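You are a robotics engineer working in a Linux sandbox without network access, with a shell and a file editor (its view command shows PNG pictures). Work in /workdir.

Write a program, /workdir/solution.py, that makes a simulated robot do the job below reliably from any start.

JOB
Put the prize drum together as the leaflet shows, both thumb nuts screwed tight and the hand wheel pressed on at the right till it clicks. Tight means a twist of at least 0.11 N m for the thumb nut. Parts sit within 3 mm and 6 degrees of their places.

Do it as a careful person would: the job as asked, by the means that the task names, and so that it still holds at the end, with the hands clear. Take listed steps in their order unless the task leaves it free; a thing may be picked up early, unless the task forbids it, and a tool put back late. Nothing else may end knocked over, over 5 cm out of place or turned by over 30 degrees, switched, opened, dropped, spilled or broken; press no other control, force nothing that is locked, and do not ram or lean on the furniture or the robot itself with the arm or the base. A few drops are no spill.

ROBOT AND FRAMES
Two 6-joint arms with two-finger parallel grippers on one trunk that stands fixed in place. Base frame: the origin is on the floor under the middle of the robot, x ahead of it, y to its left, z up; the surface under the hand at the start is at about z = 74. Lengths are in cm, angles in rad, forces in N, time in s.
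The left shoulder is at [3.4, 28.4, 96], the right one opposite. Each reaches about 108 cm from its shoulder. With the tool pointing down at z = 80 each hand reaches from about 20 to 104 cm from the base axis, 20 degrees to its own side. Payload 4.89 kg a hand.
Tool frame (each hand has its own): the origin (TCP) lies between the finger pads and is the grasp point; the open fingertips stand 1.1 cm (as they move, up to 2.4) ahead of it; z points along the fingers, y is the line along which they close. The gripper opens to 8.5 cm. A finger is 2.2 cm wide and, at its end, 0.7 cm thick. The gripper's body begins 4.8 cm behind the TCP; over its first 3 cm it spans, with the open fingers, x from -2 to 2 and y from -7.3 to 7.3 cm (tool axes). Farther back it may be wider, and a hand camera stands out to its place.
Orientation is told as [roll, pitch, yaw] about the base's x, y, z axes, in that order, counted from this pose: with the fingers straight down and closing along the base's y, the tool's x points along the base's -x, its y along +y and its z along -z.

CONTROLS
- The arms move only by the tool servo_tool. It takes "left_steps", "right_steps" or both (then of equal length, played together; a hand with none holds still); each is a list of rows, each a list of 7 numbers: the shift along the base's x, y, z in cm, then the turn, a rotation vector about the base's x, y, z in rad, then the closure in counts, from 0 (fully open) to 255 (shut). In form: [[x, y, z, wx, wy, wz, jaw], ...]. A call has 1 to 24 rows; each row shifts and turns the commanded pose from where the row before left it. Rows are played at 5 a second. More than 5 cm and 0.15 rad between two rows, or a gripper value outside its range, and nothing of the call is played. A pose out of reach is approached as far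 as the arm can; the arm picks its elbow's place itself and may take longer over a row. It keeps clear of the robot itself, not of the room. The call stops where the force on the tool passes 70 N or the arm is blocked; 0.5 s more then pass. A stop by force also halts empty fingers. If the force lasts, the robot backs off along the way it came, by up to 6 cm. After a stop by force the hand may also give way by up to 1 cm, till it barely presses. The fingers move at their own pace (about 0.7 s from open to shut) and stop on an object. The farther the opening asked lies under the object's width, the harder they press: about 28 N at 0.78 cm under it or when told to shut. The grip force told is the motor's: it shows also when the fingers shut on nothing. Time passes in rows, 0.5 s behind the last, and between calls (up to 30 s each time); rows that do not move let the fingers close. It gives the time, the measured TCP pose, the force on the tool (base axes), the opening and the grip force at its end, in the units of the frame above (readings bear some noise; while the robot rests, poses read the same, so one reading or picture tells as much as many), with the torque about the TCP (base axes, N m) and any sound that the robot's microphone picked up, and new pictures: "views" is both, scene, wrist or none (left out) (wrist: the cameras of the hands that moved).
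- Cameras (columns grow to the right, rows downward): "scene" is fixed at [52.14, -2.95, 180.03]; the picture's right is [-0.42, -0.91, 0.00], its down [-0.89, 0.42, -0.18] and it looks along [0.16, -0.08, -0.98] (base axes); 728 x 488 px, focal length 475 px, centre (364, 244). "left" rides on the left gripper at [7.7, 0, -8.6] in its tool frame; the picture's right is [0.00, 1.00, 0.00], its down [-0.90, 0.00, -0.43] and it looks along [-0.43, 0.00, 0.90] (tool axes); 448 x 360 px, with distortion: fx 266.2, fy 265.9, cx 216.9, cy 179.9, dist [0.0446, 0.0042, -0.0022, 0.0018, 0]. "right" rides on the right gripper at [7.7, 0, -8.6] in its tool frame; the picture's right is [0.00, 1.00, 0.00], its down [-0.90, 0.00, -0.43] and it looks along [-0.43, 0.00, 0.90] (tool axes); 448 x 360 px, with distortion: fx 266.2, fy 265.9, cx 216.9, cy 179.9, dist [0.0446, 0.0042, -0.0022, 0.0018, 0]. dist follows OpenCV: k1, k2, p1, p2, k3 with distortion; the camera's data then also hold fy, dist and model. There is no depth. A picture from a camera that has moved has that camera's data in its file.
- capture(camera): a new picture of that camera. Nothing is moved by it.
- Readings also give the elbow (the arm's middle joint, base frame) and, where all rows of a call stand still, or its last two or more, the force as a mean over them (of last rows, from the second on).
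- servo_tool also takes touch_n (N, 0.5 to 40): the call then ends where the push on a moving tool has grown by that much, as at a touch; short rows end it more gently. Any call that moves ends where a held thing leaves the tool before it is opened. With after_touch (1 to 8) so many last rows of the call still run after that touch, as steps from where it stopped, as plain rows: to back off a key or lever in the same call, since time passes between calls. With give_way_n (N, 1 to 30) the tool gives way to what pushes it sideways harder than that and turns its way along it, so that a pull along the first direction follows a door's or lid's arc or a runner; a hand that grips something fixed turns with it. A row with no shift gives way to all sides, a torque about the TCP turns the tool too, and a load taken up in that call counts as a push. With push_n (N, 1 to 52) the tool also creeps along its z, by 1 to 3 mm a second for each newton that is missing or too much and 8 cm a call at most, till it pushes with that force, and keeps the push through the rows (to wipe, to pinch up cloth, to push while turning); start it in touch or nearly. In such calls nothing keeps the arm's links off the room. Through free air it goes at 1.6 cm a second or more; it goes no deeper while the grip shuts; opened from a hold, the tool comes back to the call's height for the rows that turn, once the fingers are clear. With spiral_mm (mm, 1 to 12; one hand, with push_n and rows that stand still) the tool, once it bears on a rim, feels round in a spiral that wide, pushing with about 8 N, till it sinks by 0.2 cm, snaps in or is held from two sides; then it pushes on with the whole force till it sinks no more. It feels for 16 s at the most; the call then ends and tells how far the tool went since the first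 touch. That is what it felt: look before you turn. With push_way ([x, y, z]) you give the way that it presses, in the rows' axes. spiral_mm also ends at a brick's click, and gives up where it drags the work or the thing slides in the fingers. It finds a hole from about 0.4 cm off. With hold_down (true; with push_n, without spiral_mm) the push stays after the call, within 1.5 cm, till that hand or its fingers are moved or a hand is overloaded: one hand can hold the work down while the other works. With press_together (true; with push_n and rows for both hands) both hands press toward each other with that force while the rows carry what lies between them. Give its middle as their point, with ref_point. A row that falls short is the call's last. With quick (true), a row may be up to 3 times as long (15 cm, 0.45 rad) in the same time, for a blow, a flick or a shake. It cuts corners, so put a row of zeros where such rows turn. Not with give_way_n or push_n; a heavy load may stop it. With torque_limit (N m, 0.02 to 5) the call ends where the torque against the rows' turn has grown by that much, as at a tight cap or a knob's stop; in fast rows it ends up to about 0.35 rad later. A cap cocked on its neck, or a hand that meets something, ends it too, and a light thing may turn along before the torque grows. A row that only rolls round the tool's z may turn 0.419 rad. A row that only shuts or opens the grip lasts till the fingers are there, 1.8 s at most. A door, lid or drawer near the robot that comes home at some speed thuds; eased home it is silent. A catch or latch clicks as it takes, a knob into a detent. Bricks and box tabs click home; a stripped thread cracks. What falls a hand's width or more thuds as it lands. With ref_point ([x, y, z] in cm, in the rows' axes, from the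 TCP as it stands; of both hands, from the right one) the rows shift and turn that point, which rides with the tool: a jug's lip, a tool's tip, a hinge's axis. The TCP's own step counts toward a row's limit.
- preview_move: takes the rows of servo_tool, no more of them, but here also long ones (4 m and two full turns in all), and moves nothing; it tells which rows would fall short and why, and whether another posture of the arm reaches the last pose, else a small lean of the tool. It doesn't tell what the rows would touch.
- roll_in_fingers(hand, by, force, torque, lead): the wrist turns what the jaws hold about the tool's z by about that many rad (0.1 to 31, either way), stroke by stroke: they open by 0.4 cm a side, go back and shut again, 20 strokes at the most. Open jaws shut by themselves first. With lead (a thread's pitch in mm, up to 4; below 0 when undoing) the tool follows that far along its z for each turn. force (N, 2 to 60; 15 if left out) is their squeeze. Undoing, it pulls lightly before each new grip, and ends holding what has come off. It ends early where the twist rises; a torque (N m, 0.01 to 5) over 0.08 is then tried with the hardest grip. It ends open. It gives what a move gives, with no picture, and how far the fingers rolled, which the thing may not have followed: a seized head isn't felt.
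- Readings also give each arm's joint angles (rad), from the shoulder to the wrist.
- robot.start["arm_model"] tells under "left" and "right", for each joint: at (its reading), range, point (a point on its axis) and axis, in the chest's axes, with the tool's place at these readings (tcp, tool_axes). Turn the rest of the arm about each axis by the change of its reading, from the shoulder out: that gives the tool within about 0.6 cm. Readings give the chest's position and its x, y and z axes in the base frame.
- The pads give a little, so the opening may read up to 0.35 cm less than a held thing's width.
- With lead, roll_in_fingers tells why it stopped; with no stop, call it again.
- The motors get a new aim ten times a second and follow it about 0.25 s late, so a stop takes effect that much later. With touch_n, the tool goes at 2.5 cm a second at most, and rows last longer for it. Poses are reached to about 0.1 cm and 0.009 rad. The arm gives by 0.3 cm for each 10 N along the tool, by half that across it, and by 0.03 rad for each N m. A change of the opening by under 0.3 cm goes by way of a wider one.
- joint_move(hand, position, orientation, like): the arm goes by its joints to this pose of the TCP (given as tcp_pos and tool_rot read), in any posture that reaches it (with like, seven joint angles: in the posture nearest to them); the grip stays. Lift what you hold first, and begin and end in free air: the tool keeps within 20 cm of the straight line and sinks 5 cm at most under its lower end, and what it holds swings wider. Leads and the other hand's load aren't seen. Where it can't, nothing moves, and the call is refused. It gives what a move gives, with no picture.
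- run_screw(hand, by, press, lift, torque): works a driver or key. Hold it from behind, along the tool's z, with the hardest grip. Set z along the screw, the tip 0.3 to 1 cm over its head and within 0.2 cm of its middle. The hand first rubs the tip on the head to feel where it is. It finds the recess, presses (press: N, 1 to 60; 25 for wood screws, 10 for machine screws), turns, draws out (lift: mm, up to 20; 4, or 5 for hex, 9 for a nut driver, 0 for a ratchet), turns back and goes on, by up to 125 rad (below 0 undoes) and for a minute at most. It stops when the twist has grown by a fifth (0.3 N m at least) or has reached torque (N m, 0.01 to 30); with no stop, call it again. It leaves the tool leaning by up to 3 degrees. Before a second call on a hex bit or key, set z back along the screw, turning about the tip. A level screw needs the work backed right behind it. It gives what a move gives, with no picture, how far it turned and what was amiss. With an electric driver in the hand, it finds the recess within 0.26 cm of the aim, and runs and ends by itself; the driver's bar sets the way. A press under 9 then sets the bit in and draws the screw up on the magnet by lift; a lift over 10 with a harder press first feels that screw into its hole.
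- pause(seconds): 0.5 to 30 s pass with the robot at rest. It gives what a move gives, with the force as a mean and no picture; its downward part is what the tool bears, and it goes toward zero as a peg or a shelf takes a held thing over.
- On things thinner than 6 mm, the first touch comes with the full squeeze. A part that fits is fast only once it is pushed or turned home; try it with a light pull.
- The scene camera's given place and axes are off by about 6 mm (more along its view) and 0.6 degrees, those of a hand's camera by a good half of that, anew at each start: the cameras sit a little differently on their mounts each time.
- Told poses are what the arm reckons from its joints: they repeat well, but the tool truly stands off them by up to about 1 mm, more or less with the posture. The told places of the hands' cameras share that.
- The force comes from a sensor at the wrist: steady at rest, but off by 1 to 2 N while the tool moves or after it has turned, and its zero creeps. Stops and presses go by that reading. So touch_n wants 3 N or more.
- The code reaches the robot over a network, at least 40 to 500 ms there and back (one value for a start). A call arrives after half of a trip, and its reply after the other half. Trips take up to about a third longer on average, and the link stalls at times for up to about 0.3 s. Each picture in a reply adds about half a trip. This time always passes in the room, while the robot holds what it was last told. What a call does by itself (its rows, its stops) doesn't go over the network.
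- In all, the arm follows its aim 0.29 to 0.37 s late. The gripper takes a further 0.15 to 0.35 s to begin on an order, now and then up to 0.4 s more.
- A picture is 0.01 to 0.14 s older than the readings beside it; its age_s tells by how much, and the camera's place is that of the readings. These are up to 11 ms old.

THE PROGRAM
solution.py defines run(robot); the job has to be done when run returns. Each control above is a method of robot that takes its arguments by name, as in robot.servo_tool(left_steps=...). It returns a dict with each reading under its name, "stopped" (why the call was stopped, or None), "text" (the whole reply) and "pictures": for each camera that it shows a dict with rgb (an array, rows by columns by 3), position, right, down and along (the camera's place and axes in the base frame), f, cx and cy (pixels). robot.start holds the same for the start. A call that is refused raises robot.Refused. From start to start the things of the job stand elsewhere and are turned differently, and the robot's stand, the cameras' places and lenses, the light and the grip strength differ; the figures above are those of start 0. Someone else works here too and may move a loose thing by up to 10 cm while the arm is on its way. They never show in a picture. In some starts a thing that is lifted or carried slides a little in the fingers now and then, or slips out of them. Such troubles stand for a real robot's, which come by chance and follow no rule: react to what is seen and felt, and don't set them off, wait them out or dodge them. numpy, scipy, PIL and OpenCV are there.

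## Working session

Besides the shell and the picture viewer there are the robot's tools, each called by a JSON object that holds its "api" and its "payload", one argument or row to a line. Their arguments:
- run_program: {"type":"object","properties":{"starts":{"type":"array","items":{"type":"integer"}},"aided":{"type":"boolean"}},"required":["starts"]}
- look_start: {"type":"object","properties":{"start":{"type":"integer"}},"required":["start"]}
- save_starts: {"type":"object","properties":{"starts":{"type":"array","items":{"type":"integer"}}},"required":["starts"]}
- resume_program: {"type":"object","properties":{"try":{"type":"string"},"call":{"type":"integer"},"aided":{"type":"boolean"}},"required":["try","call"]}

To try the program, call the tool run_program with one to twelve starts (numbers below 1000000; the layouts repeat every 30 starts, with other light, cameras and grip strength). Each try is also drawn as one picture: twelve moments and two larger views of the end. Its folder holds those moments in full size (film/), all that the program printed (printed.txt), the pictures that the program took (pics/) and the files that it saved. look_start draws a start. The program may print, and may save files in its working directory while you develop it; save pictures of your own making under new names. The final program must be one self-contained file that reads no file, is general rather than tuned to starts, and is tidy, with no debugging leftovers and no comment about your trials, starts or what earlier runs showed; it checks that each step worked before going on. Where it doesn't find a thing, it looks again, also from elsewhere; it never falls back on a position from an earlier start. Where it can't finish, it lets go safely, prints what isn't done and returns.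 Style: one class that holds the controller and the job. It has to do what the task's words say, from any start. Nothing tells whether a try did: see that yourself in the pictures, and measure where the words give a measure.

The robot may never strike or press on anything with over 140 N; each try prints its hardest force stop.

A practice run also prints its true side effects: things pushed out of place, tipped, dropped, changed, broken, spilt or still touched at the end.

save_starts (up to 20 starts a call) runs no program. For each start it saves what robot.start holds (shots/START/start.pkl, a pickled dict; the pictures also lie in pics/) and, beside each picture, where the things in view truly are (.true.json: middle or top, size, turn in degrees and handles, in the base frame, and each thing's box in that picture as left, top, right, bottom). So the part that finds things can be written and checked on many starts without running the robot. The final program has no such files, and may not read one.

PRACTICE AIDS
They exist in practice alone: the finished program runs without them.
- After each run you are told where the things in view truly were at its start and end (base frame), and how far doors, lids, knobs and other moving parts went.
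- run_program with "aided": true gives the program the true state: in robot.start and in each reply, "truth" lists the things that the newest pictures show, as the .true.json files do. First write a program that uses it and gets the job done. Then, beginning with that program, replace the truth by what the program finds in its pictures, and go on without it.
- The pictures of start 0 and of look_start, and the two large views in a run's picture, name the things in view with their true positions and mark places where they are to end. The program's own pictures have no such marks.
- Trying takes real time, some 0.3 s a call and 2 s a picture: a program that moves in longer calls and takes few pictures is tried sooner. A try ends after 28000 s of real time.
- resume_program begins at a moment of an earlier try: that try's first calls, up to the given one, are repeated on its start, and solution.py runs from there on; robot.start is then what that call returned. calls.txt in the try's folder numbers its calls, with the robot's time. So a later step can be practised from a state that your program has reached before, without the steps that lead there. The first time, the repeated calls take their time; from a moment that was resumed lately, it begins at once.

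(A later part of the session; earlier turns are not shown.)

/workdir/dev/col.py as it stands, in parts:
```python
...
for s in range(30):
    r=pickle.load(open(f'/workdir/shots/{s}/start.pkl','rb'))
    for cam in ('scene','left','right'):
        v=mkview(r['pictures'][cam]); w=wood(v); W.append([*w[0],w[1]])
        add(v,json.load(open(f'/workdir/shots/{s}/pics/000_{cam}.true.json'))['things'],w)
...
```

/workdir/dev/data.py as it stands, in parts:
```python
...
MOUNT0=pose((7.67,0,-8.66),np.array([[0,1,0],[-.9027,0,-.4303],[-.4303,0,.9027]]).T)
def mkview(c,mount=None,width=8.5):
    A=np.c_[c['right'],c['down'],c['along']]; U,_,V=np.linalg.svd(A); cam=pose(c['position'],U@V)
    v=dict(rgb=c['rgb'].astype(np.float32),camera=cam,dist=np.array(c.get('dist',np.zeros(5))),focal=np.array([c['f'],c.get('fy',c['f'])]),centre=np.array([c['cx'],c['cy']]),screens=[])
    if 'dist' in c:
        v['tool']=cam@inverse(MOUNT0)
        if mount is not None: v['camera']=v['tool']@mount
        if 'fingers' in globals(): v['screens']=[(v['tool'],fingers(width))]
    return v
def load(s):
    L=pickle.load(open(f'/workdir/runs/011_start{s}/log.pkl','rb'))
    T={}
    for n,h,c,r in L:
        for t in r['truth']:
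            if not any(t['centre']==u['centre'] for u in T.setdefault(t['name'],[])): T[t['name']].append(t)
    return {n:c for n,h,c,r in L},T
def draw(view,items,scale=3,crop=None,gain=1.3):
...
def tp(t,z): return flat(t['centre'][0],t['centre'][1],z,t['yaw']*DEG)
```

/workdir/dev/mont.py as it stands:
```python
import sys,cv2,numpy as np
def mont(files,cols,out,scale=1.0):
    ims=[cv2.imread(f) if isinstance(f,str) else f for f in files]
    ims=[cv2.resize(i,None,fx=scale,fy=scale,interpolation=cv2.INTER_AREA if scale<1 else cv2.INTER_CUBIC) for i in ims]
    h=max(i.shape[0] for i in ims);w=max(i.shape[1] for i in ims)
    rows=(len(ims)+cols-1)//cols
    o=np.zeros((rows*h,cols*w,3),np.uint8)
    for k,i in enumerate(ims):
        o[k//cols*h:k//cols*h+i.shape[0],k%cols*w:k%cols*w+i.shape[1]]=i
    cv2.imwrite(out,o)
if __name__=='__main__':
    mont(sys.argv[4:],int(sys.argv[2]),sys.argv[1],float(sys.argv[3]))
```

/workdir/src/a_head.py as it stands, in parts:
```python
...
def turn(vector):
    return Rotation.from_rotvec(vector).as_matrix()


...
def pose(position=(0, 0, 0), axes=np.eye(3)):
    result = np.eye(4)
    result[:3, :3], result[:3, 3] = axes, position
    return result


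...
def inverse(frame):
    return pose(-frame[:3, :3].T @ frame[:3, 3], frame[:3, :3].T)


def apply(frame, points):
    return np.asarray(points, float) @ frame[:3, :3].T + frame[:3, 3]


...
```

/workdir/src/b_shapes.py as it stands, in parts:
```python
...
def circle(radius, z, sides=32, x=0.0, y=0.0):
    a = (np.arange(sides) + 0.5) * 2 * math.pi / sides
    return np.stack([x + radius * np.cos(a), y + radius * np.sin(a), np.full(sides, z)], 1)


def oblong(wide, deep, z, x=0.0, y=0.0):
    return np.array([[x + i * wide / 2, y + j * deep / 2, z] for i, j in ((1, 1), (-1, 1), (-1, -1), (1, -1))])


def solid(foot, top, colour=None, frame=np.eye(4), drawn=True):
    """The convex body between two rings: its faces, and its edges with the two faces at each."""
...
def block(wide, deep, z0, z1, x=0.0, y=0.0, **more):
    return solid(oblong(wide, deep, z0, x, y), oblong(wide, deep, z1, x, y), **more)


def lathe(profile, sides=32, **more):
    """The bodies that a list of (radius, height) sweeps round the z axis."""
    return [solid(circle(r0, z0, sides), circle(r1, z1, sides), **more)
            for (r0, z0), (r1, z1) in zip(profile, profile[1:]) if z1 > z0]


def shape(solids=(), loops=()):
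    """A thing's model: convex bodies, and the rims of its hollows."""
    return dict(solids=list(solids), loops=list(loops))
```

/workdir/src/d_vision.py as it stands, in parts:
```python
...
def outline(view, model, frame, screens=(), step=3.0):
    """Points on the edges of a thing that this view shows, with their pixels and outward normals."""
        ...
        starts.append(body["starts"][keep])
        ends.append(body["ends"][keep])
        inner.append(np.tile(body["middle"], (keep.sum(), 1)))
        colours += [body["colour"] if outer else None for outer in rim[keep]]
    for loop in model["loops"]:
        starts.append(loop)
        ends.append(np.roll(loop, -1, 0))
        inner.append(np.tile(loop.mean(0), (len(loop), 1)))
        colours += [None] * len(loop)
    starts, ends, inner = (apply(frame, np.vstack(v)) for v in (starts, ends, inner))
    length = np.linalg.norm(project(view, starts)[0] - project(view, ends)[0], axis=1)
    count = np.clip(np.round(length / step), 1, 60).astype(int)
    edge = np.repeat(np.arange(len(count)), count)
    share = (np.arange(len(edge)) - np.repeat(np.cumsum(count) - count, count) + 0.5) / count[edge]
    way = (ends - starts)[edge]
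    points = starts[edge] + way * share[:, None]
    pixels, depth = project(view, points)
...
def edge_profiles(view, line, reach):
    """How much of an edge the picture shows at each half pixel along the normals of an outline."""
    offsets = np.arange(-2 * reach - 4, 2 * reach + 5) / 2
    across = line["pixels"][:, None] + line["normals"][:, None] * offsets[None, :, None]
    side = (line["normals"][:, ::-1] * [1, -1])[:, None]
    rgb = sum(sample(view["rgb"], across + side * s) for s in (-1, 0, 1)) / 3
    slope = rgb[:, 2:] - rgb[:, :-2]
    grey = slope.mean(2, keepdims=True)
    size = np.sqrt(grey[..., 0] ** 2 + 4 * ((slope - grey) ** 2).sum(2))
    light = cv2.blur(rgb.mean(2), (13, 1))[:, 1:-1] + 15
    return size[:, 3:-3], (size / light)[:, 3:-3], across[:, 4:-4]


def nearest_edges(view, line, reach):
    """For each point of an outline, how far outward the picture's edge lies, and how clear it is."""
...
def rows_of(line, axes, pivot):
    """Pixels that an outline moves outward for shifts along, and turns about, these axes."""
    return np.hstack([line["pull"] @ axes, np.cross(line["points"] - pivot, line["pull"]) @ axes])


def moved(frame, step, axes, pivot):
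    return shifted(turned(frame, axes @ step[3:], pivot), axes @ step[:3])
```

View /workdir/v/m.png

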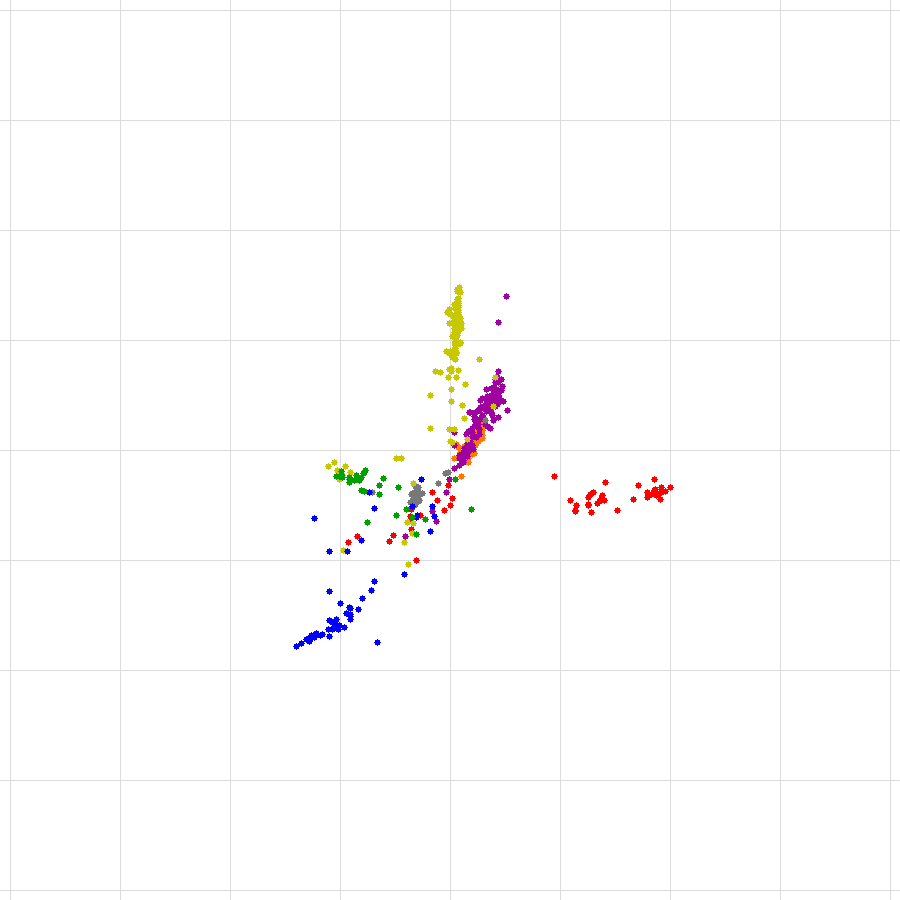

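```bash
cd /workdir; cat > src/c_parts.py <<'E'
# ---------------------------------------------------------------------------- the kit

BASE_TOP = 2.8
SOCKETS = (np.array([6.8, 3.0, 0.8]), np.array([-6.8, 3.0, 0.8]))
RECESS = np.array([0.0, -5.2, 2.2])
AXLE = np.array([0.0, 3.0, 11.3])
POST_HEIGHT = 12.3
LONG_END, SHORT_END = 10.45, 8.15
RACK_HOLES = (np.array([5.5, -2.5, 0.8]), np.array([5.5, 6.5, 0.8]))
LEAN = pose((0, 0, 0), turn(X * 70 * DEG))

MODELS = dict(
    base=shape([block(20, 17, 0, BASE_TOP, colour="timber")],
               [oblong(1.75, 2.35, BASE_TOP, *socket[:2]) for socket in SOCKETS]
               + [circle(2.33, BASE_TOP, 24, *RECESS[:2])]),
    tray=shape([], [oblong(24, 25, 1.4)], "green"),
    rack=shape([block(4.6, 15, 0.8, 2.4, 5.5, 2.0, colour="timber")]),
    leaflet=shape([block(42, 28, -0.2, 0, 0, 14, frame=LEAN, colour="white")]),
    post=shape([block(1.6, 2.2, 0, 10.1, colour="brown")]
               + [block(1.6, 0.66, 10.1, 11.3, 0, side * 0.77, colour="brown") for side in (1, -1)]
               + [block(1.0, 0.3, 11.3, POST_HEIGHT, 0, side * 0.59) for side in (1, -1)]),
    drum=shape(lathe([(5.2, -2.5), (5.2, 2.5)], 8, colour="red")
               + lathe([(0.7, -5.95), (0.7, -2.5)], 16, colour="yellow")
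               + lathe([(0.7, 2.5), (0.7, 5.95)], 16, colour="yellow")
               + lathe([(0.4, -SHORT_END), (0.4, -5.95)], 16) + lathe([(0.4, 5.95), (0.4, LONG_END)], 16)),
    nut=shape(lathe([(1.33, 0), (1.33, 1.9)], colour="yellow")),
    dish=shape(lathe([(2.2, 0), (2.7, 2.3)], colour="white")),
    wheel=shape(lathe([(1.0, 0), (1.0, 1.5), (2.1, 1.5), (2.1, 2.9)], colour="blue")))


def fingertip(width):
    """How far ahead of the TCP the fingers end at this opening."""
    return math.sqrt(5.715 ** 2 - (width / 2 - 0.6) ** 2) - 3.28


def fingers(width):
    """Bodies, in the tool frame, that cover all that the hand's camera sees of the gripper."""
    tip, bodies = fingertip(width), []
    for side in (1, -1):
        bodies.append(solid(oblong(2.5, 2.3, tip - 3.9, 0, side * (width / 2 + 1.05)),
                            oblong(2.5, 1.0, tip + 0.1, 0, side * (width / 2 + 0.4))))
        bodies.append(solid(oblong(4.2, 6.0, -8.0, 0, side * 3.4),
                            oblong(4.2, 3.0, tip - 3.6, 0, side * (width / 2 + 1.3))))
    return bodies


E
python - <<'E'
import re
p='/workdir/src/b_shapes.py'; s=open(p).read()
s=s.replace('''def shape(solids=(), loops=()):
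    """A thing's model: convex bodies, and the rims of its hollows."""
    return dict(solids=list(solids), loops=list(loops))''','''def shape(solids=(), loops=(), lining=None):
    """A thing's model: convex bodies, and the rims of its hollows with the colour inside them."""
    return dict(solids=list(solids), loops=list(loops), lining=lining)''')
open(p,'w').write(s)
p='/workdir/src/d_vision.py'; s=open(p).read()
s=s.replace("colours += [None] * len(loop)",'colours += [model["lining"]] * len(loop)')
s+='''

def fit(views, things, reaches=(3, 2, 1.5), mount=None):
    """Moves things till their outlines lie on the edges in the views.

    A thing may shift along and turn about its "axes" by about its "spread".  With the spread of a
    camera's mount, the views' camera is moved too and its correction is returned.
    """
    spread = np.concatenate([thing["spread"] for thing in things] + [np.zeros(6) if mount is None else mount])
    total, correction = np.zeros(len(spread)), np.eye(4)
    for reach in reaches:
        rows, misses, weights, owners = [], [], [], []
        for view, (k, thing) in itertools.product(views, enumerate(things)):
            others = [(other["frame"], other["model"]["solids"]) for other in things if other is not thing]
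            line = outline(view, thing["model"], thing["frame"], others)
            if len(line["pixels"]) == 0:
                continue
            miss, clear = nearest_edges(view, line, reach)
            row = np.zeros((len(miss), len(spread)))
            row[:, 6 * k:6 * k + 6] = rows_of(line, thing["axes"], apply(thing["frame"], thing["pivot"]))
            row[:, -6:] = -rows_of(line, view["camera"][:3, :3], view["camera"][:3, 3])
            rows.append(row * spread)
            misses.append(miss)
            weights.append(np.stack([line["weights"], clear], 1))
            owners.append(np.full(len(miss), k))
        if not rows:
            break
        rows, misses, owners = np.vstack(rows), np.concatenate(misses), np.concatenate(owners)
        length, clear = np.vstack(weights).T
        step = np.zeros(len(spread))
        for scale in np.geomspace(reach, 0.3 * reach, 5):
            weight = length * clear / (1 + ((misses - rows @ step) / scale) ** 2) ** 2
            step = np.linalg.solve(rows.T @ (rows * weight[:, None]) + np.eye(len(step)),
                                   rows.T @ (weight * misses) - total)
        total += step
        near = clear * (np.abs(misses - rows @ step) < 0.9)
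        step *= spread
        for k, thing in enumerate(things):
            pivot = apply(thing["frame"], thing["pivot"])
            thing["frame"] = moved(thing["frame"], step[6 * k:6 * k + 6], thing["axes"], pivot)
            thing["length"] = length[owners == k].sum()
            thing["support"] = (length * near)[owners == k].sum() / max(thing["length"], 1)
        change = pose(step[-6:-3], turn(step[-3:]))
        correction = correction @ change
        for view in views:
            view["camera"] = view["camera"] @ change
    return correction


def thing_of(name, frame, spread, axes=np.eye(3), pivot=(0, 0, 0)):
    return dict(model=MODELS[name], frame=frame, spread=np.array(spread, float), axes=axes, pivot=pivot,
                support=0.0, length=0.0)
'''
s=s.replace("offsets = np.arange(-2 * reach - 4, 2 * reach + 5) / 2","offsets = np.arange(-round(2 * reach) - 4, round(2 * reach) + 5) / 2")
open(p,'w').write(s)
E
cat > dev/t1.py <<'E'
from data import *
for s in (0,4,5,11,22):
    P,T=load(s)
    for h,tray in (('left','drum post tray'),('right','drum wheel tray')):
        res=[]
        for use in (['cal'],['base'],['cal','base']):
            V=[mkview(c) for n,c in P.items() if n.startswith(h) and any(u in n for u in use)]
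            th=[]
            t=T[tray][0]; b=T['drum base'][0]
            if 'cal' in use: th.append(thing_of('tray',tp(t,74),[1,1,0.05,0,0,0.05]))
            if 'base' in use: th.append(thing_of('base',tp(b,74),[1,1,0.05,0,0,0.05]))
            C=fit(V,th,(7,5,4,3,2,1.5,1.5),np.array([.4,.4,.4,.008,.008,.008]))
            M=MOUNT0@C
            # where the told camera would put the point (0,0,2) of the tool
            e=apply(MOUNT0,apply(inverse(M),[0,0,2]))-[0,0,2]; e2=apply(MOUNT0,apply(inverse(M),[0,0,10]))-[0,0,10]
            print(s,h,use,len(V),C[:3,3],Rotation.from_matrix(C[:3,:3]).as_rotvec()/DEG,'e',e,e2,[(round(x['support'],2),(x['frame'][:3,3]-tp(tt,74)[:3,3]).round(2).tolist()) for x,tt in zip(th,[t,b] if 'cal' in use else [b])])
E
cd dev; time python t1.py
```

```text
0 left ['cal'] 4 [ 0.193 -0.292 -0.161] [-0.42   0.108 -0.159] e [-0.254 -0.225  0.078] [-0.195 -0.229  0.078] [(np.float64(0.94), [0.02, -0.01, -0.0])]
0 left ['base'] 1 [ 0.035  0.126 -0.359] [-0.048  0.038  0.   ] e [-0.031 -0.044  0.385] [-0.025 -0.049  0.385] [(np.float64(0.79), [0.11, -0.3, -0.01])]
0 left ['cal', 'base'] 5 [ 0.097 -0.221 -0.241] [-0.357  0.267 -0.427] e [-0.235 -0.177  0.172] [-0.185 -0.185  0.172] [(np.float64(0.95), [0.02, -0.02, 0.07]), (np.float64(0.7), [0.06, -0.1, -0.07])]
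0 right ['cal'] 4 [ 0.007 -0.215  0.161] [-0.188  0.326 -0.078] e [-0.091 -0.083 -0.213] [-0.064 -0.119 -0.213] [(np.float64(0.92), [0.0, -0.16, 0.0])]
0 right ['base'] 3 [ 0.473 -0.246 -0.642] [ 0.181 -0.003 -0.113] e [-0.533 -0.477  0.449] [-0.558 -0.47   0.449] [(np.float64(0.84), [0.01, -0.13, -0.01])]
0 right ['cal', 'base'] 7 [ 0.504 -0.355 -0.569] [-0.037 -0.046  0.172] e [-0.56  -0.485  0.366] [-0.555 -0.49   0.366] [(np.float64(0.82), [-0.5, -0.11, 0.03]), (np.float64(0.74), [0.0, -0.1, -0.04])]
4 left ['cal'] 4 [-0.275  0.044 -0.172] [-0.361 -0.046  0.01 ] e [0.034 0.286 0.222] [0.084 0.291 0.222] [(np.float64(0.96), [-0.01, -0.06, -0.0])]
4 left ['base'] 3 [-0.276  0.245 -0.358] [-0.005 -0.074 -0.068] e [0.068 0.291 0.428] [0.068 0.304 0.429] [(np.float64(0.83), [-0.04, -0.02, -0.01])]
4 left ['cal', 'base'] 7 [-0.358  0.109 -0.233] [-0.294  0.083 -0.078] e [0.054 0.336 0.297] [0.095 0.331 0.297] [(np.float64(0.96), [-0.01, -0.06, 0.05]), (np.float64(0.78), [-0.01, -0.05, -0.06])]
4 right ['cal'] 4 [-0.007  0.064 -0.172] [ 0.025 -0.331 -0.083] e [-0.021  0.079  0.179] [-0.024  0.126  0.179] [(np.float64(0.95), [0.11, 0.13, -0.0])]
4 right ['base'] 3 [ 0.106  0.209 -0.342] [ 0.343 -0.463 -0.067] e [-0.025 -0.002  0.353] [-0.073  0.061  0.353] [(np.float64(0.75), [0.11, 0.14, -0.01])]
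4 right ['cal', 'base'] 7 [ 0.078  0.072 -0.232] [ 0.017 -0.437 -0.156] e [-0.038  0.016  0.239] [-0.04   0.08   0.239] [(np.float64(0.95), [0.1, 0.14, 0.04]), (np.float64(0.69), [0.15, 0.16, -0.05])]
5 left ['cal'] 4 [-0.149  0.009  0.026] [-0.171  0.072 -0.17 ] e [0.051 0.126 0.004] [0.075 0.127 0.004] [(np.float64(0.97), [-0.08, 0.03, 0.0])]
5 left ['base'] 3 [-0.106  0.175 -0.092] [ 0.14  -0.044 -0.096] e [0.092 0.112 0.14 ] [0.072 0.124 0.14 ] [(np.float64(0.86), [-0.07, -0.01, -0.0])]
5 left ['cal', 'base'] 7 [-0.18   0.037 -0.011] [-0.146  0.118 -0.342] e [0.055 0.14  0.046] [0.075 0.146 0.046] [(np.float64(0.97), [-0.09, 0.03, 0.04]), (np.float64(0.77), [-0.06, -0.03, -0.04])]
5 right ['cal'] 4 [ 0.078 -0.097  0.07 ] [-0.161 -0.057  0.368] e [-0.029 -0.05  -0.083] [-0.006 -0.065 -0.083] [(np.float64(0.95), [-0.07, -0.27, 0.0])]
5 right ['base'] 3 [ 0.171 -0.008 -0.081] [ 0.005 -0.223  0.178] e [-0.044 -0.113  0.069] [-0.045 -0.095  0.069] [(np.float64(0.86), [-0.04, -0.28, -0.0])]
5 right ['cal', 'base'] 7 [ 0.138 -0.061  0.017] [-0.128 -0.16   0.584] e [-0.025 -0.078 -0.024] [-0.007 -0.093 -0.024] [(np.float64(0.95), [-0.07, -0.26, 0.04]), (np.float64(0.74), [-0.03, -0.24, -0.04])]
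11 left ['cal'] 4 [-0.203  0.147 -0.406] [ 0.061  0.084 -0.008] e [-0.054  0.183  0.422] [-0.063  0.173  0.422] [(np.float64(0.97), [0.1, -0.03, -0.01])]
11 left ['base'] 3 [-0.313  0.291 -0.617] [ 0.385  0.259 -0.202] e [-0.08   0.245  0.632] [-0.134  0.224  0.632] [(np.float64(0.87), [0.09, -0.02, -0.01])]
11 left ['cal', 'base'] 7 [-0.306  0.165 -0.487] [0.08  0.226 0.07 ] e [-0.076  0.256  0.501] [-0.088  0.223  0.501] [(np.float64(0.98), [0.09, -0.03, 0.05]), (np.float64(0.79), [0.13, -0.05, -0.06])]
11 right ['cal'] 4 [-0.147  0.148 -0.098] [-0.315 -0.058  0.156] e [0.151 0.166 0.194] [0.195 0.164 0.194] [(np.float64(0.96), [0.1, -0.2, -0.0])]
11 right ['base'] 3 [-0.168  0.064 -0.33 ] [-0.457 -0.024  0.061] e [0.004 0.176 0.387] [0.068 0.175 0.387] [(np.float64(0.83), [0.12, -0.15, -0.01])]
11 right ['cal', 'base'] 7 [-0.135  0.138 -0.187] [-0.365 -0.073  0.072] e [0.114 0.154 0.277] [0.165 0.159 0.277] [(np.float64(0.96), [0.09, -0.19, 0.07]), (np.float64(0.74), [0.14, -0.11, -0.07])]
22 left ['cal'] 4 [ 0.048 -0.022 -0.016] [-0.235  0.202  0.185] e [ 0.016 -0.086  0.037] [ 0.049 -0.123  0.037] [(np.float64(0.95), [0.04, -0.11, 0.0])]
22 left ['base'] 3 [ 0.001  0.162 -0.175] [ 0.147  0.329 -0.034] e [ 0.043 -0.077  0.208] [ 0.022 -0.117  0.208] [(np.float64(0.83), [0.03, -0.06, -0.0])]
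22 left ['cal', 'base'] 7 [ 0.007  0.023 -0.061] [-0.175  0.274  0.067] e [ 0.028 -0.067  0.089] [ 0.052 -0.105  0.089] [(np.float64(0.96), [0.03, -0.11, 0.04]), (np.float64(0.73), [0.05, -0.1, -0.04])]
22 right ['cal'] 4 [ 0.106  0.212 -0.351] [-0.06  -0.014  0.354] e [ 0.052 -0.09   0.416] [ 0.06  -0.109  0.416] [(np.float64(0.96), [-0.02, 0.02, -0.01])]
22 right ['base'] 3 [ 0.109  0.351 -0.419] [0.134 0.035 0.06 ] e [ 0.11  -0.115  0.511] [ 0.091 -0.123  0.512] [(np.float64(0.72), [0.03, 0.07, -0.01])]
22 right ['cal', 'base'] 7 [ 0.111  0.2   -0.4  ] [-0.116 -0.017  0.317] e [ 0.03  -0.095  0.463] [ 0.046 -0.112  0.463] [(np.float64(0.97), [-0.03, 0.01, 0.05]), (np.float64(0.71), [0.07, 0.04, -0.06])]
real	0m3.270s
user	0m3.101s
sys	0m0.180s
```

```bash
cd /workdir; cat >> dev/data.py <<'E'
def calib(s,h):
    P,T=load(s); tray={'left':'drum post tray','right':'drum wheel tray'}[h]
    V=[mkview(c) for n,c in P.items() if n.startswith(h+'_cal')]
    th=[thing_of('tray',tp(T[tray][0],74),[1,1,0.02,0,0,0.05])]
    return MOUNT0@fit(V,th,(7,5,4,3,2,1.5,1.5),np.array([.4,.4,.4,.008,.008,.008])),th[0]
E
cat > dev/t2.py <<'E'
from data import *
ims=[]
for s,h in ((0,'right'),(4,'left')):
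    P,T=load(s); M,tr=calib(s,h); print(T['drum base'],T['drum wheel tray'])
    V=[mkview(c,M) for n,c in P.items() if n.startswith(h+'_base')]
    th=thing_of('base',tp(T['drum base'][0],74),[1,1,0.02,0,0,0.05]); fit(V,[th],(4,3,2,1.5))
    for v in V[1:]: ims.append(draw(v,[(th['model'],th['frame'])],2))
mont(ims,2,'/workdir/v/m.png')
E
cd dev; python t2.py
```

```text
[{'name': 'drum base', 'centre': [72.6, -17.1, 75.4], 'size': [20.0, 17.0, 2.8], 'yaw': -54.0, 'tilt': 0, 'foot_top_z': [74.0, 76.8]}] [{'name': 'drum wheel tray', 'centre': [76.9, -47.5, 74.7], 'size': [25.0, 26.0, 1.4], 'yaw': -92.0, 'tilt': 0, 'foot_top_z': [74.0, 75.4]}]
[{'name': 'drum base', 'centre': [53.1, -4.1, 75.4], 'size': [20.0, 17.0, 2.8], 'yaw': 17.0, 'tilt': 0, 'foot_top_z': [74.0, 76.8]}] [{'name': 'drum wheel tray', 'centre': [56.7, -41.1, 74.7], 'size': [25.0, 26.0, 1.4], 'yaw': -80.0, 'tilt': 0, 'foot_top_z': [74.0, 75.4]}]
```

View /workdir/v/m.png

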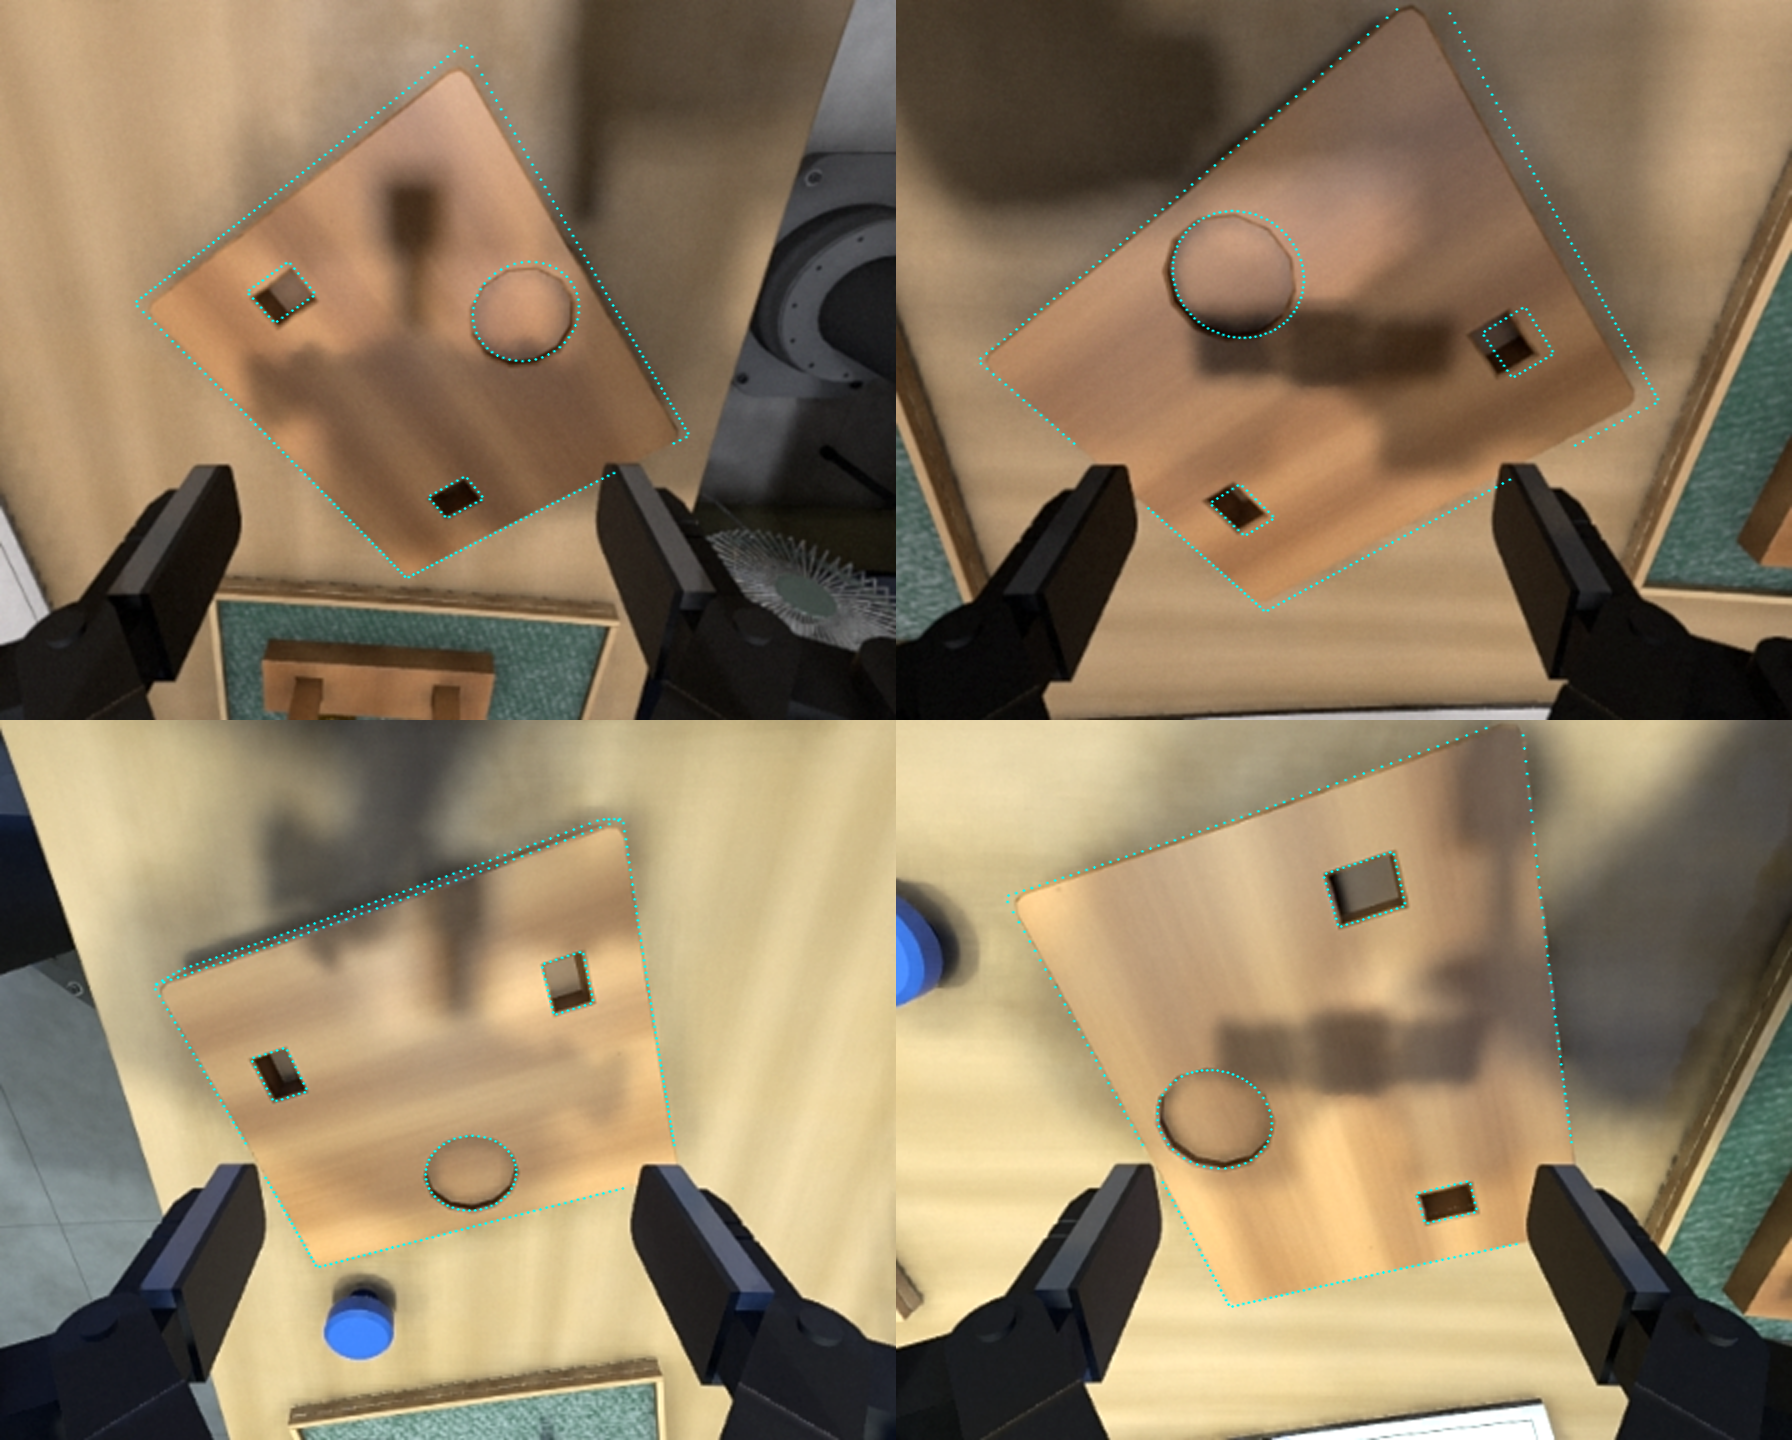

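```bash
cd /workdir; cat >> dev/data.py <<'E'
def calibb(s,h):
    P,T=load(s)
    V=[mkview(c) for n,c in P.items() if n.startswith(h+'_base')]
    th=[thing_of('base',tp(T['drum base'][0],74),[1,1,0.02,0,0,0.05])]
    return MOUNT0@fit(V,th,(7,5,4,3,2,1.5,1.5),np.array([.4,.4,.4,.008,.008,.008])),th[0]
E
cat > dev/t2.py <<'E'
from data import *
def pads(w):
    t=fingertip(w); return shape([block(2.2,0.7,t-3.75,t,0,s*(w/2+0.35)) for s in(1,-1)])
ims=[]
for s,h in ((4,'left'),(11,'right')):
    P,T=load(s); M,tr=calibb(s,h)
    for n,w in (('base2',8.52),('half',3.52),('shut',0)):
        v=mkview(P[h+'_'+n],M); v['screens']=[]
        im=draw(v,[(pads(w),v['tool'])],4,gain=2.2)
        x={8.52:40,3.52:120,0:145}[w]
        ims.append(im[195*4:355*4,x*4:(x+150)*4])
mont(ims,3,'/workdir/v/m.png')
E
cd dev; python t2.py
```

```text
(no output)
```

View /workdir/v/m.png

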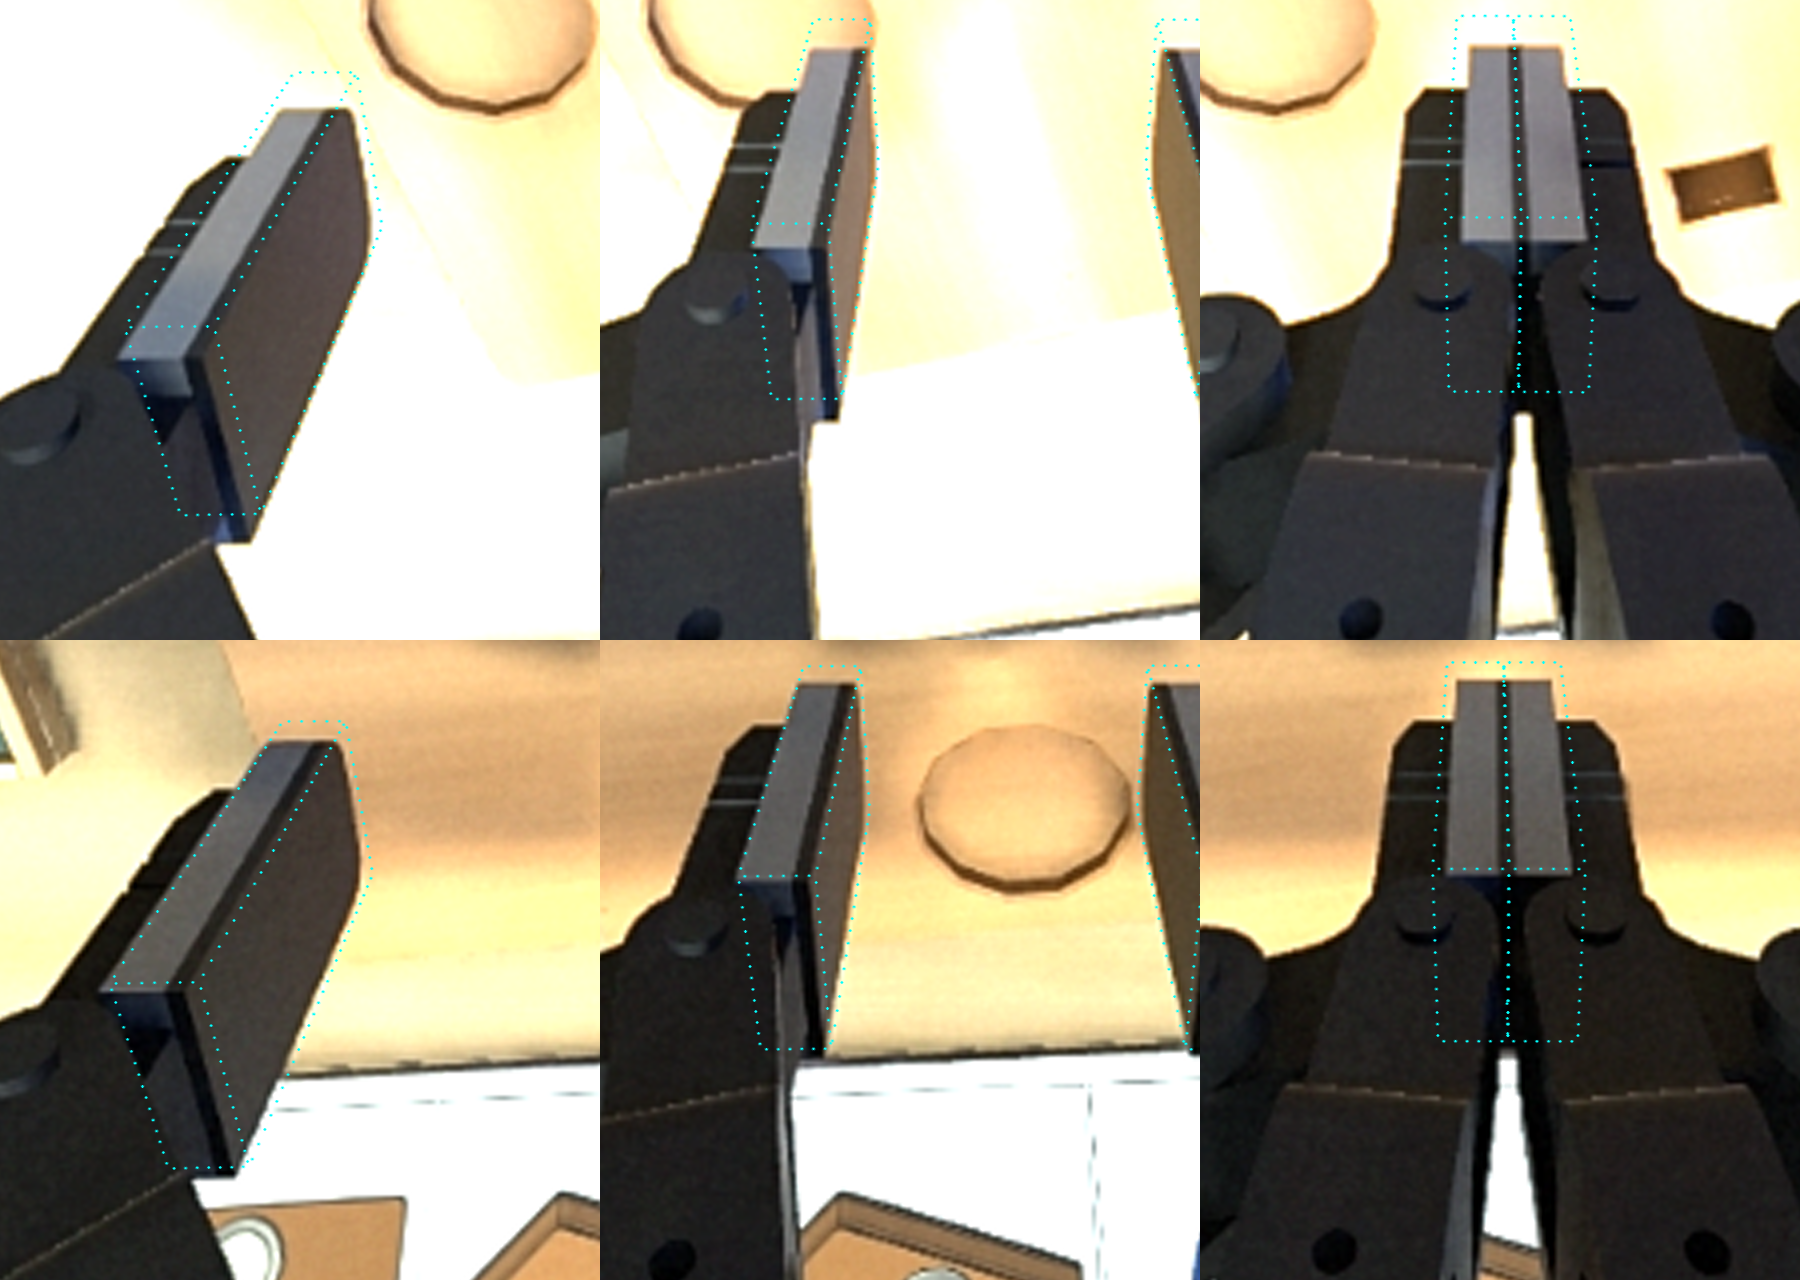

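```bash
cd /workdir; cat > dev/dims.py <<'E'
from data import *
from scipy.spatial import cKDTree
def refine(sets,build,theta,sig,reaches=(2,2,1.5,1.5,1.5,1.5),verbose=True):
    """sets: dict(items=[(view,name,thing index or None(=tool))],things,views,mount,total)"""
    names=list(theta); th0=np.array([theta[k] for k in names]); th=th0.copy(); sg=np.array([sig.get(k,0.2) for k in names]) if isinstance(sig,dict) else np.full(len(names),sig)
    for reach in reaches:
        M=build(dict(zip(names,th))); Mp=[build(dict(zip(names,th+0.01*e))) for e in np.eye(len(th))]
        H=np.diag(1/sg**2); g=-(th-th0)/sg**2; keep=[]; rs=[]
        for d in sets:
            spread=np.concatenate([t['spread'] for t in d['things']]+[d['mount']]); d.setdefault('total',np.zeros(len(spread)))
            A=[];Bm=[];r=[];w=[]
            for v,n,k in d['items']:
                get=(lambda M:M[n[0]](n[1])) if isinstance(n,tuple) else (lambda M:M[n])
                f=v['tool'] if k is None else d['things'][k]['frame']
                vv=dict(v,screens=[]) if k is None else v
                l=outline(vv,get(M),f)
                if len(l['pixels'])<3: continue
                miss,clear=nearest_edges(vv,l,reach)
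                a=np.zeros((len(miss),len(spread)))
                if k is not None: t=d['things'][k]; a[:,6*k:6*k+6]=rows_of(l,t['axes'],apply(t['frame'],t['pivot']))
                a[:,-6:]=-rows_of(l,v['camera'][:3,:3],v['camera'][:3,3])
                b=np.zeros((len(miss),len(th)))
                c0=np.vstack([s['corners'] for s in get(M)['solids']]+get(M)['loops'])
                for j,m in enumerate(Mp):
                    c1=np.vstack([s['corners'] for s in get(m)['solids']]+get(m)['loops'])
                    if np.allclose(c0,c1): continue
                    l2=outline(vv,get(m),f); dist,i=cKDTree(np.c_[l2['points'],l2['normals']]).query(np.c_[l['points'],l['normals']])
                    b[:,j]=np.clip(((l2['pixels'][i]-l['pixels'])*l['normals']).sum(1)/0.01,-60,60)*(dist<0.03)
                A.append(a*spread);Bm.append(b);r.append(miss);w.append(l['weights']*clear/(1+(miss/(0.5*reach))**2)**2)
            A=np.vstack(A);Bm=np.vstack(Bm);r=np.concatenate(r);w=np.concatenate(w)
            rs.append(np.sqrt((w*r*r).sum()/w.sum()))
            Haa=A.T@(A*w[:,None])+np.eye(len(spread)); Hab=A.T@(Bm*w[:,None]); ga=A.T@(w*r)-d['total']
            K=np.linalg.solve(Haa,np.c_[Hab,ga])
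            H+=Bm.T@(Bm*w[:,None])-Hab.T@K[:,:-1]; g+=Bm.T@(w*r)-Hab.T@K[:,-1]; keep.append((K,spread))
        dt=np.linalg.solve(H,g); th+=dt
        for d,(K,spread) in zip(sets,keep):
            st=K[:,-1]-K[:,:-1]@dt; d['total']+=st; st=st*spread
            for k,t in enumerate(d['things']): t['frame']=moved(t['frame'],st[6*k:6*k+6],t['axes'],apply(t['frame'],t['pivot']))
            for v in d['views']: v['camera']=v['camera']@pose(st[-6:-3],turn(st[-3:]))
            d['rms']=rs[sets.index(d)] if False else 0
    for d,x in zip(sets,rs): d['rms']=x
    if verbose: print({k:(round(float(a),3),round(float(s),3)) for k,a,s in zip(names,th,np.sqrt(np.diag(np.linalg.inv(H))))},'rms',np.round(np.mean(rs),3))
    return dict(zip(names,th))
E
cat > dev/t3.py <<'E'
from dims import *
def build(t):
    def pads(w):
        tip=fingertip(w)+t['dz']+t['dzw']*(w/8.5); y=w/2+t['dy']+t['dyw']*(w/8.5)
        return shape([block(2*t['hx'],0.1,tip-t['len'],tip,t['dx'],s*(y+0.05)) for s in(1,-1)],
            [np.array([[t['dx']+t['hx'],s*(y+a),tip-b] for a,b in((t['sil'],0),(t['th'],0),(t['th'],t['len']),(t['sil'],t['len']))]) for s in (1,-1)])
    return dict(pads=pads,base=shape([block(t['bw'],t['bd'],0,2.8)],[oblong(t['sx'],t['sy'],2.8,s*t['sp'],t['sq']) for s in (1,-1)]+[circle(t['rr'],2.8,24,0,t['ry'])]),tray=shape([],[oblong(t['tw'],t['td'],t['tz'])]))
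theta=dict(dz=-0.1,dzw=0,dy=0.02,dyw=0,hx=1.1,len=3.75,dx=0,sil=0.12,th=0.65,bw=20,bd=17,sx=1.75,sy=2.35,sp=6.8,sq=3,rr=2.33,ry=-5.2,tw=24,td=25,tz=1.4)
MS=np.array([.3,.3,.3,.006,.006,.006])
def padfit(V,W):
    best=None
    P=build(theta)['pads']
    v=V[0]; l=outline(dict(v,screens=[]),P(W[0]),v['tool']); _,c,_=edge_profiles(v,l,24); c=cv2.blur(c/(c+0.15),(5,1))
    J=-rows_of(l,v['camera'][:3,:3],v['camera'][:3,3])[:,:3]
    G=np.array(list(itertools.product(np.arange(-.9,.91,.06),np.arange(-.9,.91,.06),np.arange(-.9,.91,.15))))
    idx=np.clip(np.round(2*G@J.T).astype(int)+48,0,96); sc=c[np.arange(len(c)),idx].mean(1)-0.03*(G**2).sum(1)
    g=G[sc.argmax()]
    for v in V: v['camera']=v['camera']@pose(g)
    return g
sets=[]
for s in (0,4,5,11,22):
    P,T=load(s)
    for h,tray in (('left','drum post tray'),('right','drum wheel tray')):
        N=[n for n in P if n.startswith(h) and ('cal' in n or 'base' in n or 'half' in n or 'shut' in n)]
        W=[3.52 if 'half' in n else 0 if 'shut' in n else 8.52 for n in N]
        V=[mkview(P[n],None,w) for n,w in zip(N,W)]
        g=padfit(V,W)
        th=[thing_of('tray',tp(T[tray][0],74),[1,1,0.1,0,0,0.05]),thing_of('base',tp(T['drum base'][0],74),[1,1,0.1,0,0,0.05])]
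        items=[(v,'tray',0) for n,v in zip(N,V) if 'cal' in n]+[(v,'base',1) for n,v in zip(N,V) if 'base' in n]+[(v,('pads',w),None) for n,v,w in zip(N,V,W) if 'half' in n or 'shut' in n or 'cal0' in n or 'cal1' in n]
        sets.append(dict(items=items,things=th,views=V,mount=MS,total=np.r_[np.zeros(12),g/.3,0,0,0],tag=(s,h),truth=[tp(T[tray][0],74),tp(T['drum base'][0],74)]))
for s in range(30):
    r=pickle.load(open(f'/workdir/shots/{s}/start.pkl','rb'))
    for h in HANDS:
        V=[mkview(r['pictures'][h])]; g=padfit(V,[8.52])
        sets.append(dict(items=[(V[0],('pads',8.52),None)],things=[],views=V,mount=MS,total=np.r_[g/.3,0,0,0],tag=(s,h)))
refine(sets,build,theta,1e-4,(4,3,3,2),False)
theta=refine(sets,build,theta,0.2)
for d in sets[:10]:
    C=inverse(MOUNT0)@inverse(d['views'][0]['tool'])@d['views'][0]['camera']
    e=[x for x in sets[10:] if x['tag']==d['tag']][0]; C2=inverse(MOUNT0)@inverse(e['views'][0]['tool'])@e['views'][0]['camera']
    print(d['tag'],round(d['rms'],2),C[:3,3],Rotation.from_matrix(C[:3,:3]).as_rotvec()/DEG,'|',C2[:3,3],Rotation.from_matrix(C2[:3,:3]).as_rotvec()/DEG,[(t['frame']-u)[:3,3] for t,u in zip(d['things'],d['truth'])])
A=np.array([d['total'][-6:]*MS for d in sets[10:]]); print(A.mean(0),A.std(0),np.round([d['rms'] for d in sets[10:]],2))
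pickle.dump({d['tag']:inverse(d['views'][0]['tool'])@d['views'][0]['camera'] for d in sets[::-1]},open('mounts.pkl','wb'))
E
cd dev; time python t3.py
```

```text
{'dz': (-0.108, 0.012), 'dzw': (0.014, 0.005), 'dy': (0.015, 0.001), 'dyw': (-0.053, 0.003), 'hx': (1.095, 0.001), 'len': (3.716, 0.004), 'dx': (0.009, 0.008), 'sil': (0.128, 0.001), 'th': (0.631, 0.001), 'bw': (19.815, 0.014), 'bd': (16.805, 0.011), 'sx': (1.639, 0.008), 'sy': (2.252, 0.009), 'sp': (6.75, 0.006), 'sq': (2.968, 0.005), 'rr': (2.325, 0.004), 'ry': (-5.147, 0.006), 'tw': (23.921, 0.013), 'td': (24.909, 0.013), 'tz': (1.453, 0.028)} rms 0.313
(0, 'left') 0.27 [ 0.176 -0.174 -0.13 ] [-0.297  0.129 -0.159] | [ 0.182 -0.148 -0.136] [-0.171  0.087 -0.185] [array([ 0.02 , -0.017,  0.038]), array([ 0.03 , -0.044,  0.014])]
(0, 'right') 0.28 [ 0.349 -0.351 -0.449] [-0.051  0.188  0.113] | [ 0.367 -0.338 -0.442] [0.033 0.133 0.169] [array([-0.028, -0.121, -0.046]), array([ 0.011, -0.155,  0.019])]
(4, 'left') 0.26 [-0.315  0.115 -0.079] [-0.263  0.019 -0.146] | [-0.285  0.139 -0.064] [-0.055 -0.071 -0.044] [array([-0.011, -0.064, -0.034]), array([-0.03 , -0.002, -0.019])]
(4, 'right') 0.27 [ 0.039  0.103 -0.139] [ 0.037 -0.385 -0.203] | [ 0.017  0.074 -0.137] [-0.156 -0.275 -0.203] [array([0.11 , 0.129, 0.027]), array([0.13 , 0.123, 0.065])]
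(5, 'left') 0.27 [-0.108  0.127  0.111] [-0.002  0.012 -0.251] | [-0.056  0.101  0.119] [-0.1   -0.114  0.001] [array([-0.082,  0.025, -0.027]), array([-0.061,  0.007,  0.041])]
(5, 'right') 0.28 [0.138 0.013 0.117] [-0.04  -0.156  0.406] | [ 0.067 -0.001  0.109] [-0.12   0.102  0.204] [array([-0.062, -0.269,  0.016]), array([-0.023, -0.256,  0.048])]
(11, 'left') 0.29 [-0.29   0.185 -0.375] [ 0.087  0.22  -0.243] | [-0.244  0.173 -0.37 ] [ 0.063  0.07  -0.078] [array([ 0.09 , -0.03 ,  0.016]), array([ 0.097, -0.03 ,  0.029])]
(11, 'right') 0.29 [-0.182  0.163 -0.054] [-0.334  0.014 -0.079] | [-0.189  0.208 -0.049] [-0.008  0.055 -0.076] [array([ 0.097, -0.193,  0.017]), array([ 0.112, -0.14 ,  0.007])]
(22, 'left') 0.28 [0.083 0.033 0.104] [-0.143  0.154  0.091] | [0.101 0.039 0.102] [-0.078  0.065  0.088] [array([ 0.04 , -0.11 , -0.059]), array([ 0.036, -0.072, -0.006])]
(22, 'right') 0.3 [ 0.095  0.279 -0.208] [0.051 0.007 0.251] | [ 0.091  0.25  -0.207] [-0.148  0.002  0.229] [array([-0.016,  0.015, -0.084]), array([ 0.026,  0.022, -0.017])]
[ 0.047  0.052  0.048 -0.001  0.001  0.001] [0.186 0.215 0.373 0.002 0.003 0.003] [0.3  0.31 0.29 0.31 0.31 0.31 0.34 0.31 0.32 0.3  0.31 0.32 0.31 0.32 0.32 0.33 0.31 0.31 0.31 0.3  0.34 0.33 0.32 0.32 0.31 0.28 0.32 0.31 0.35 0.32 0.33 0.29 0.37 0.3  0.34 0.31 0.32 0.31 0.33
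 0.32 0.35 0.29 0.32 0.31 0.32 0.35 0.35 0.31 0.31 0.33 0.32 0.3  0.32 0.33 0.32 0.33 0.33 0.33 0.31 0.3 ]
real	0m41.270s
user	0m50.806s
sys	0m1.102s
```

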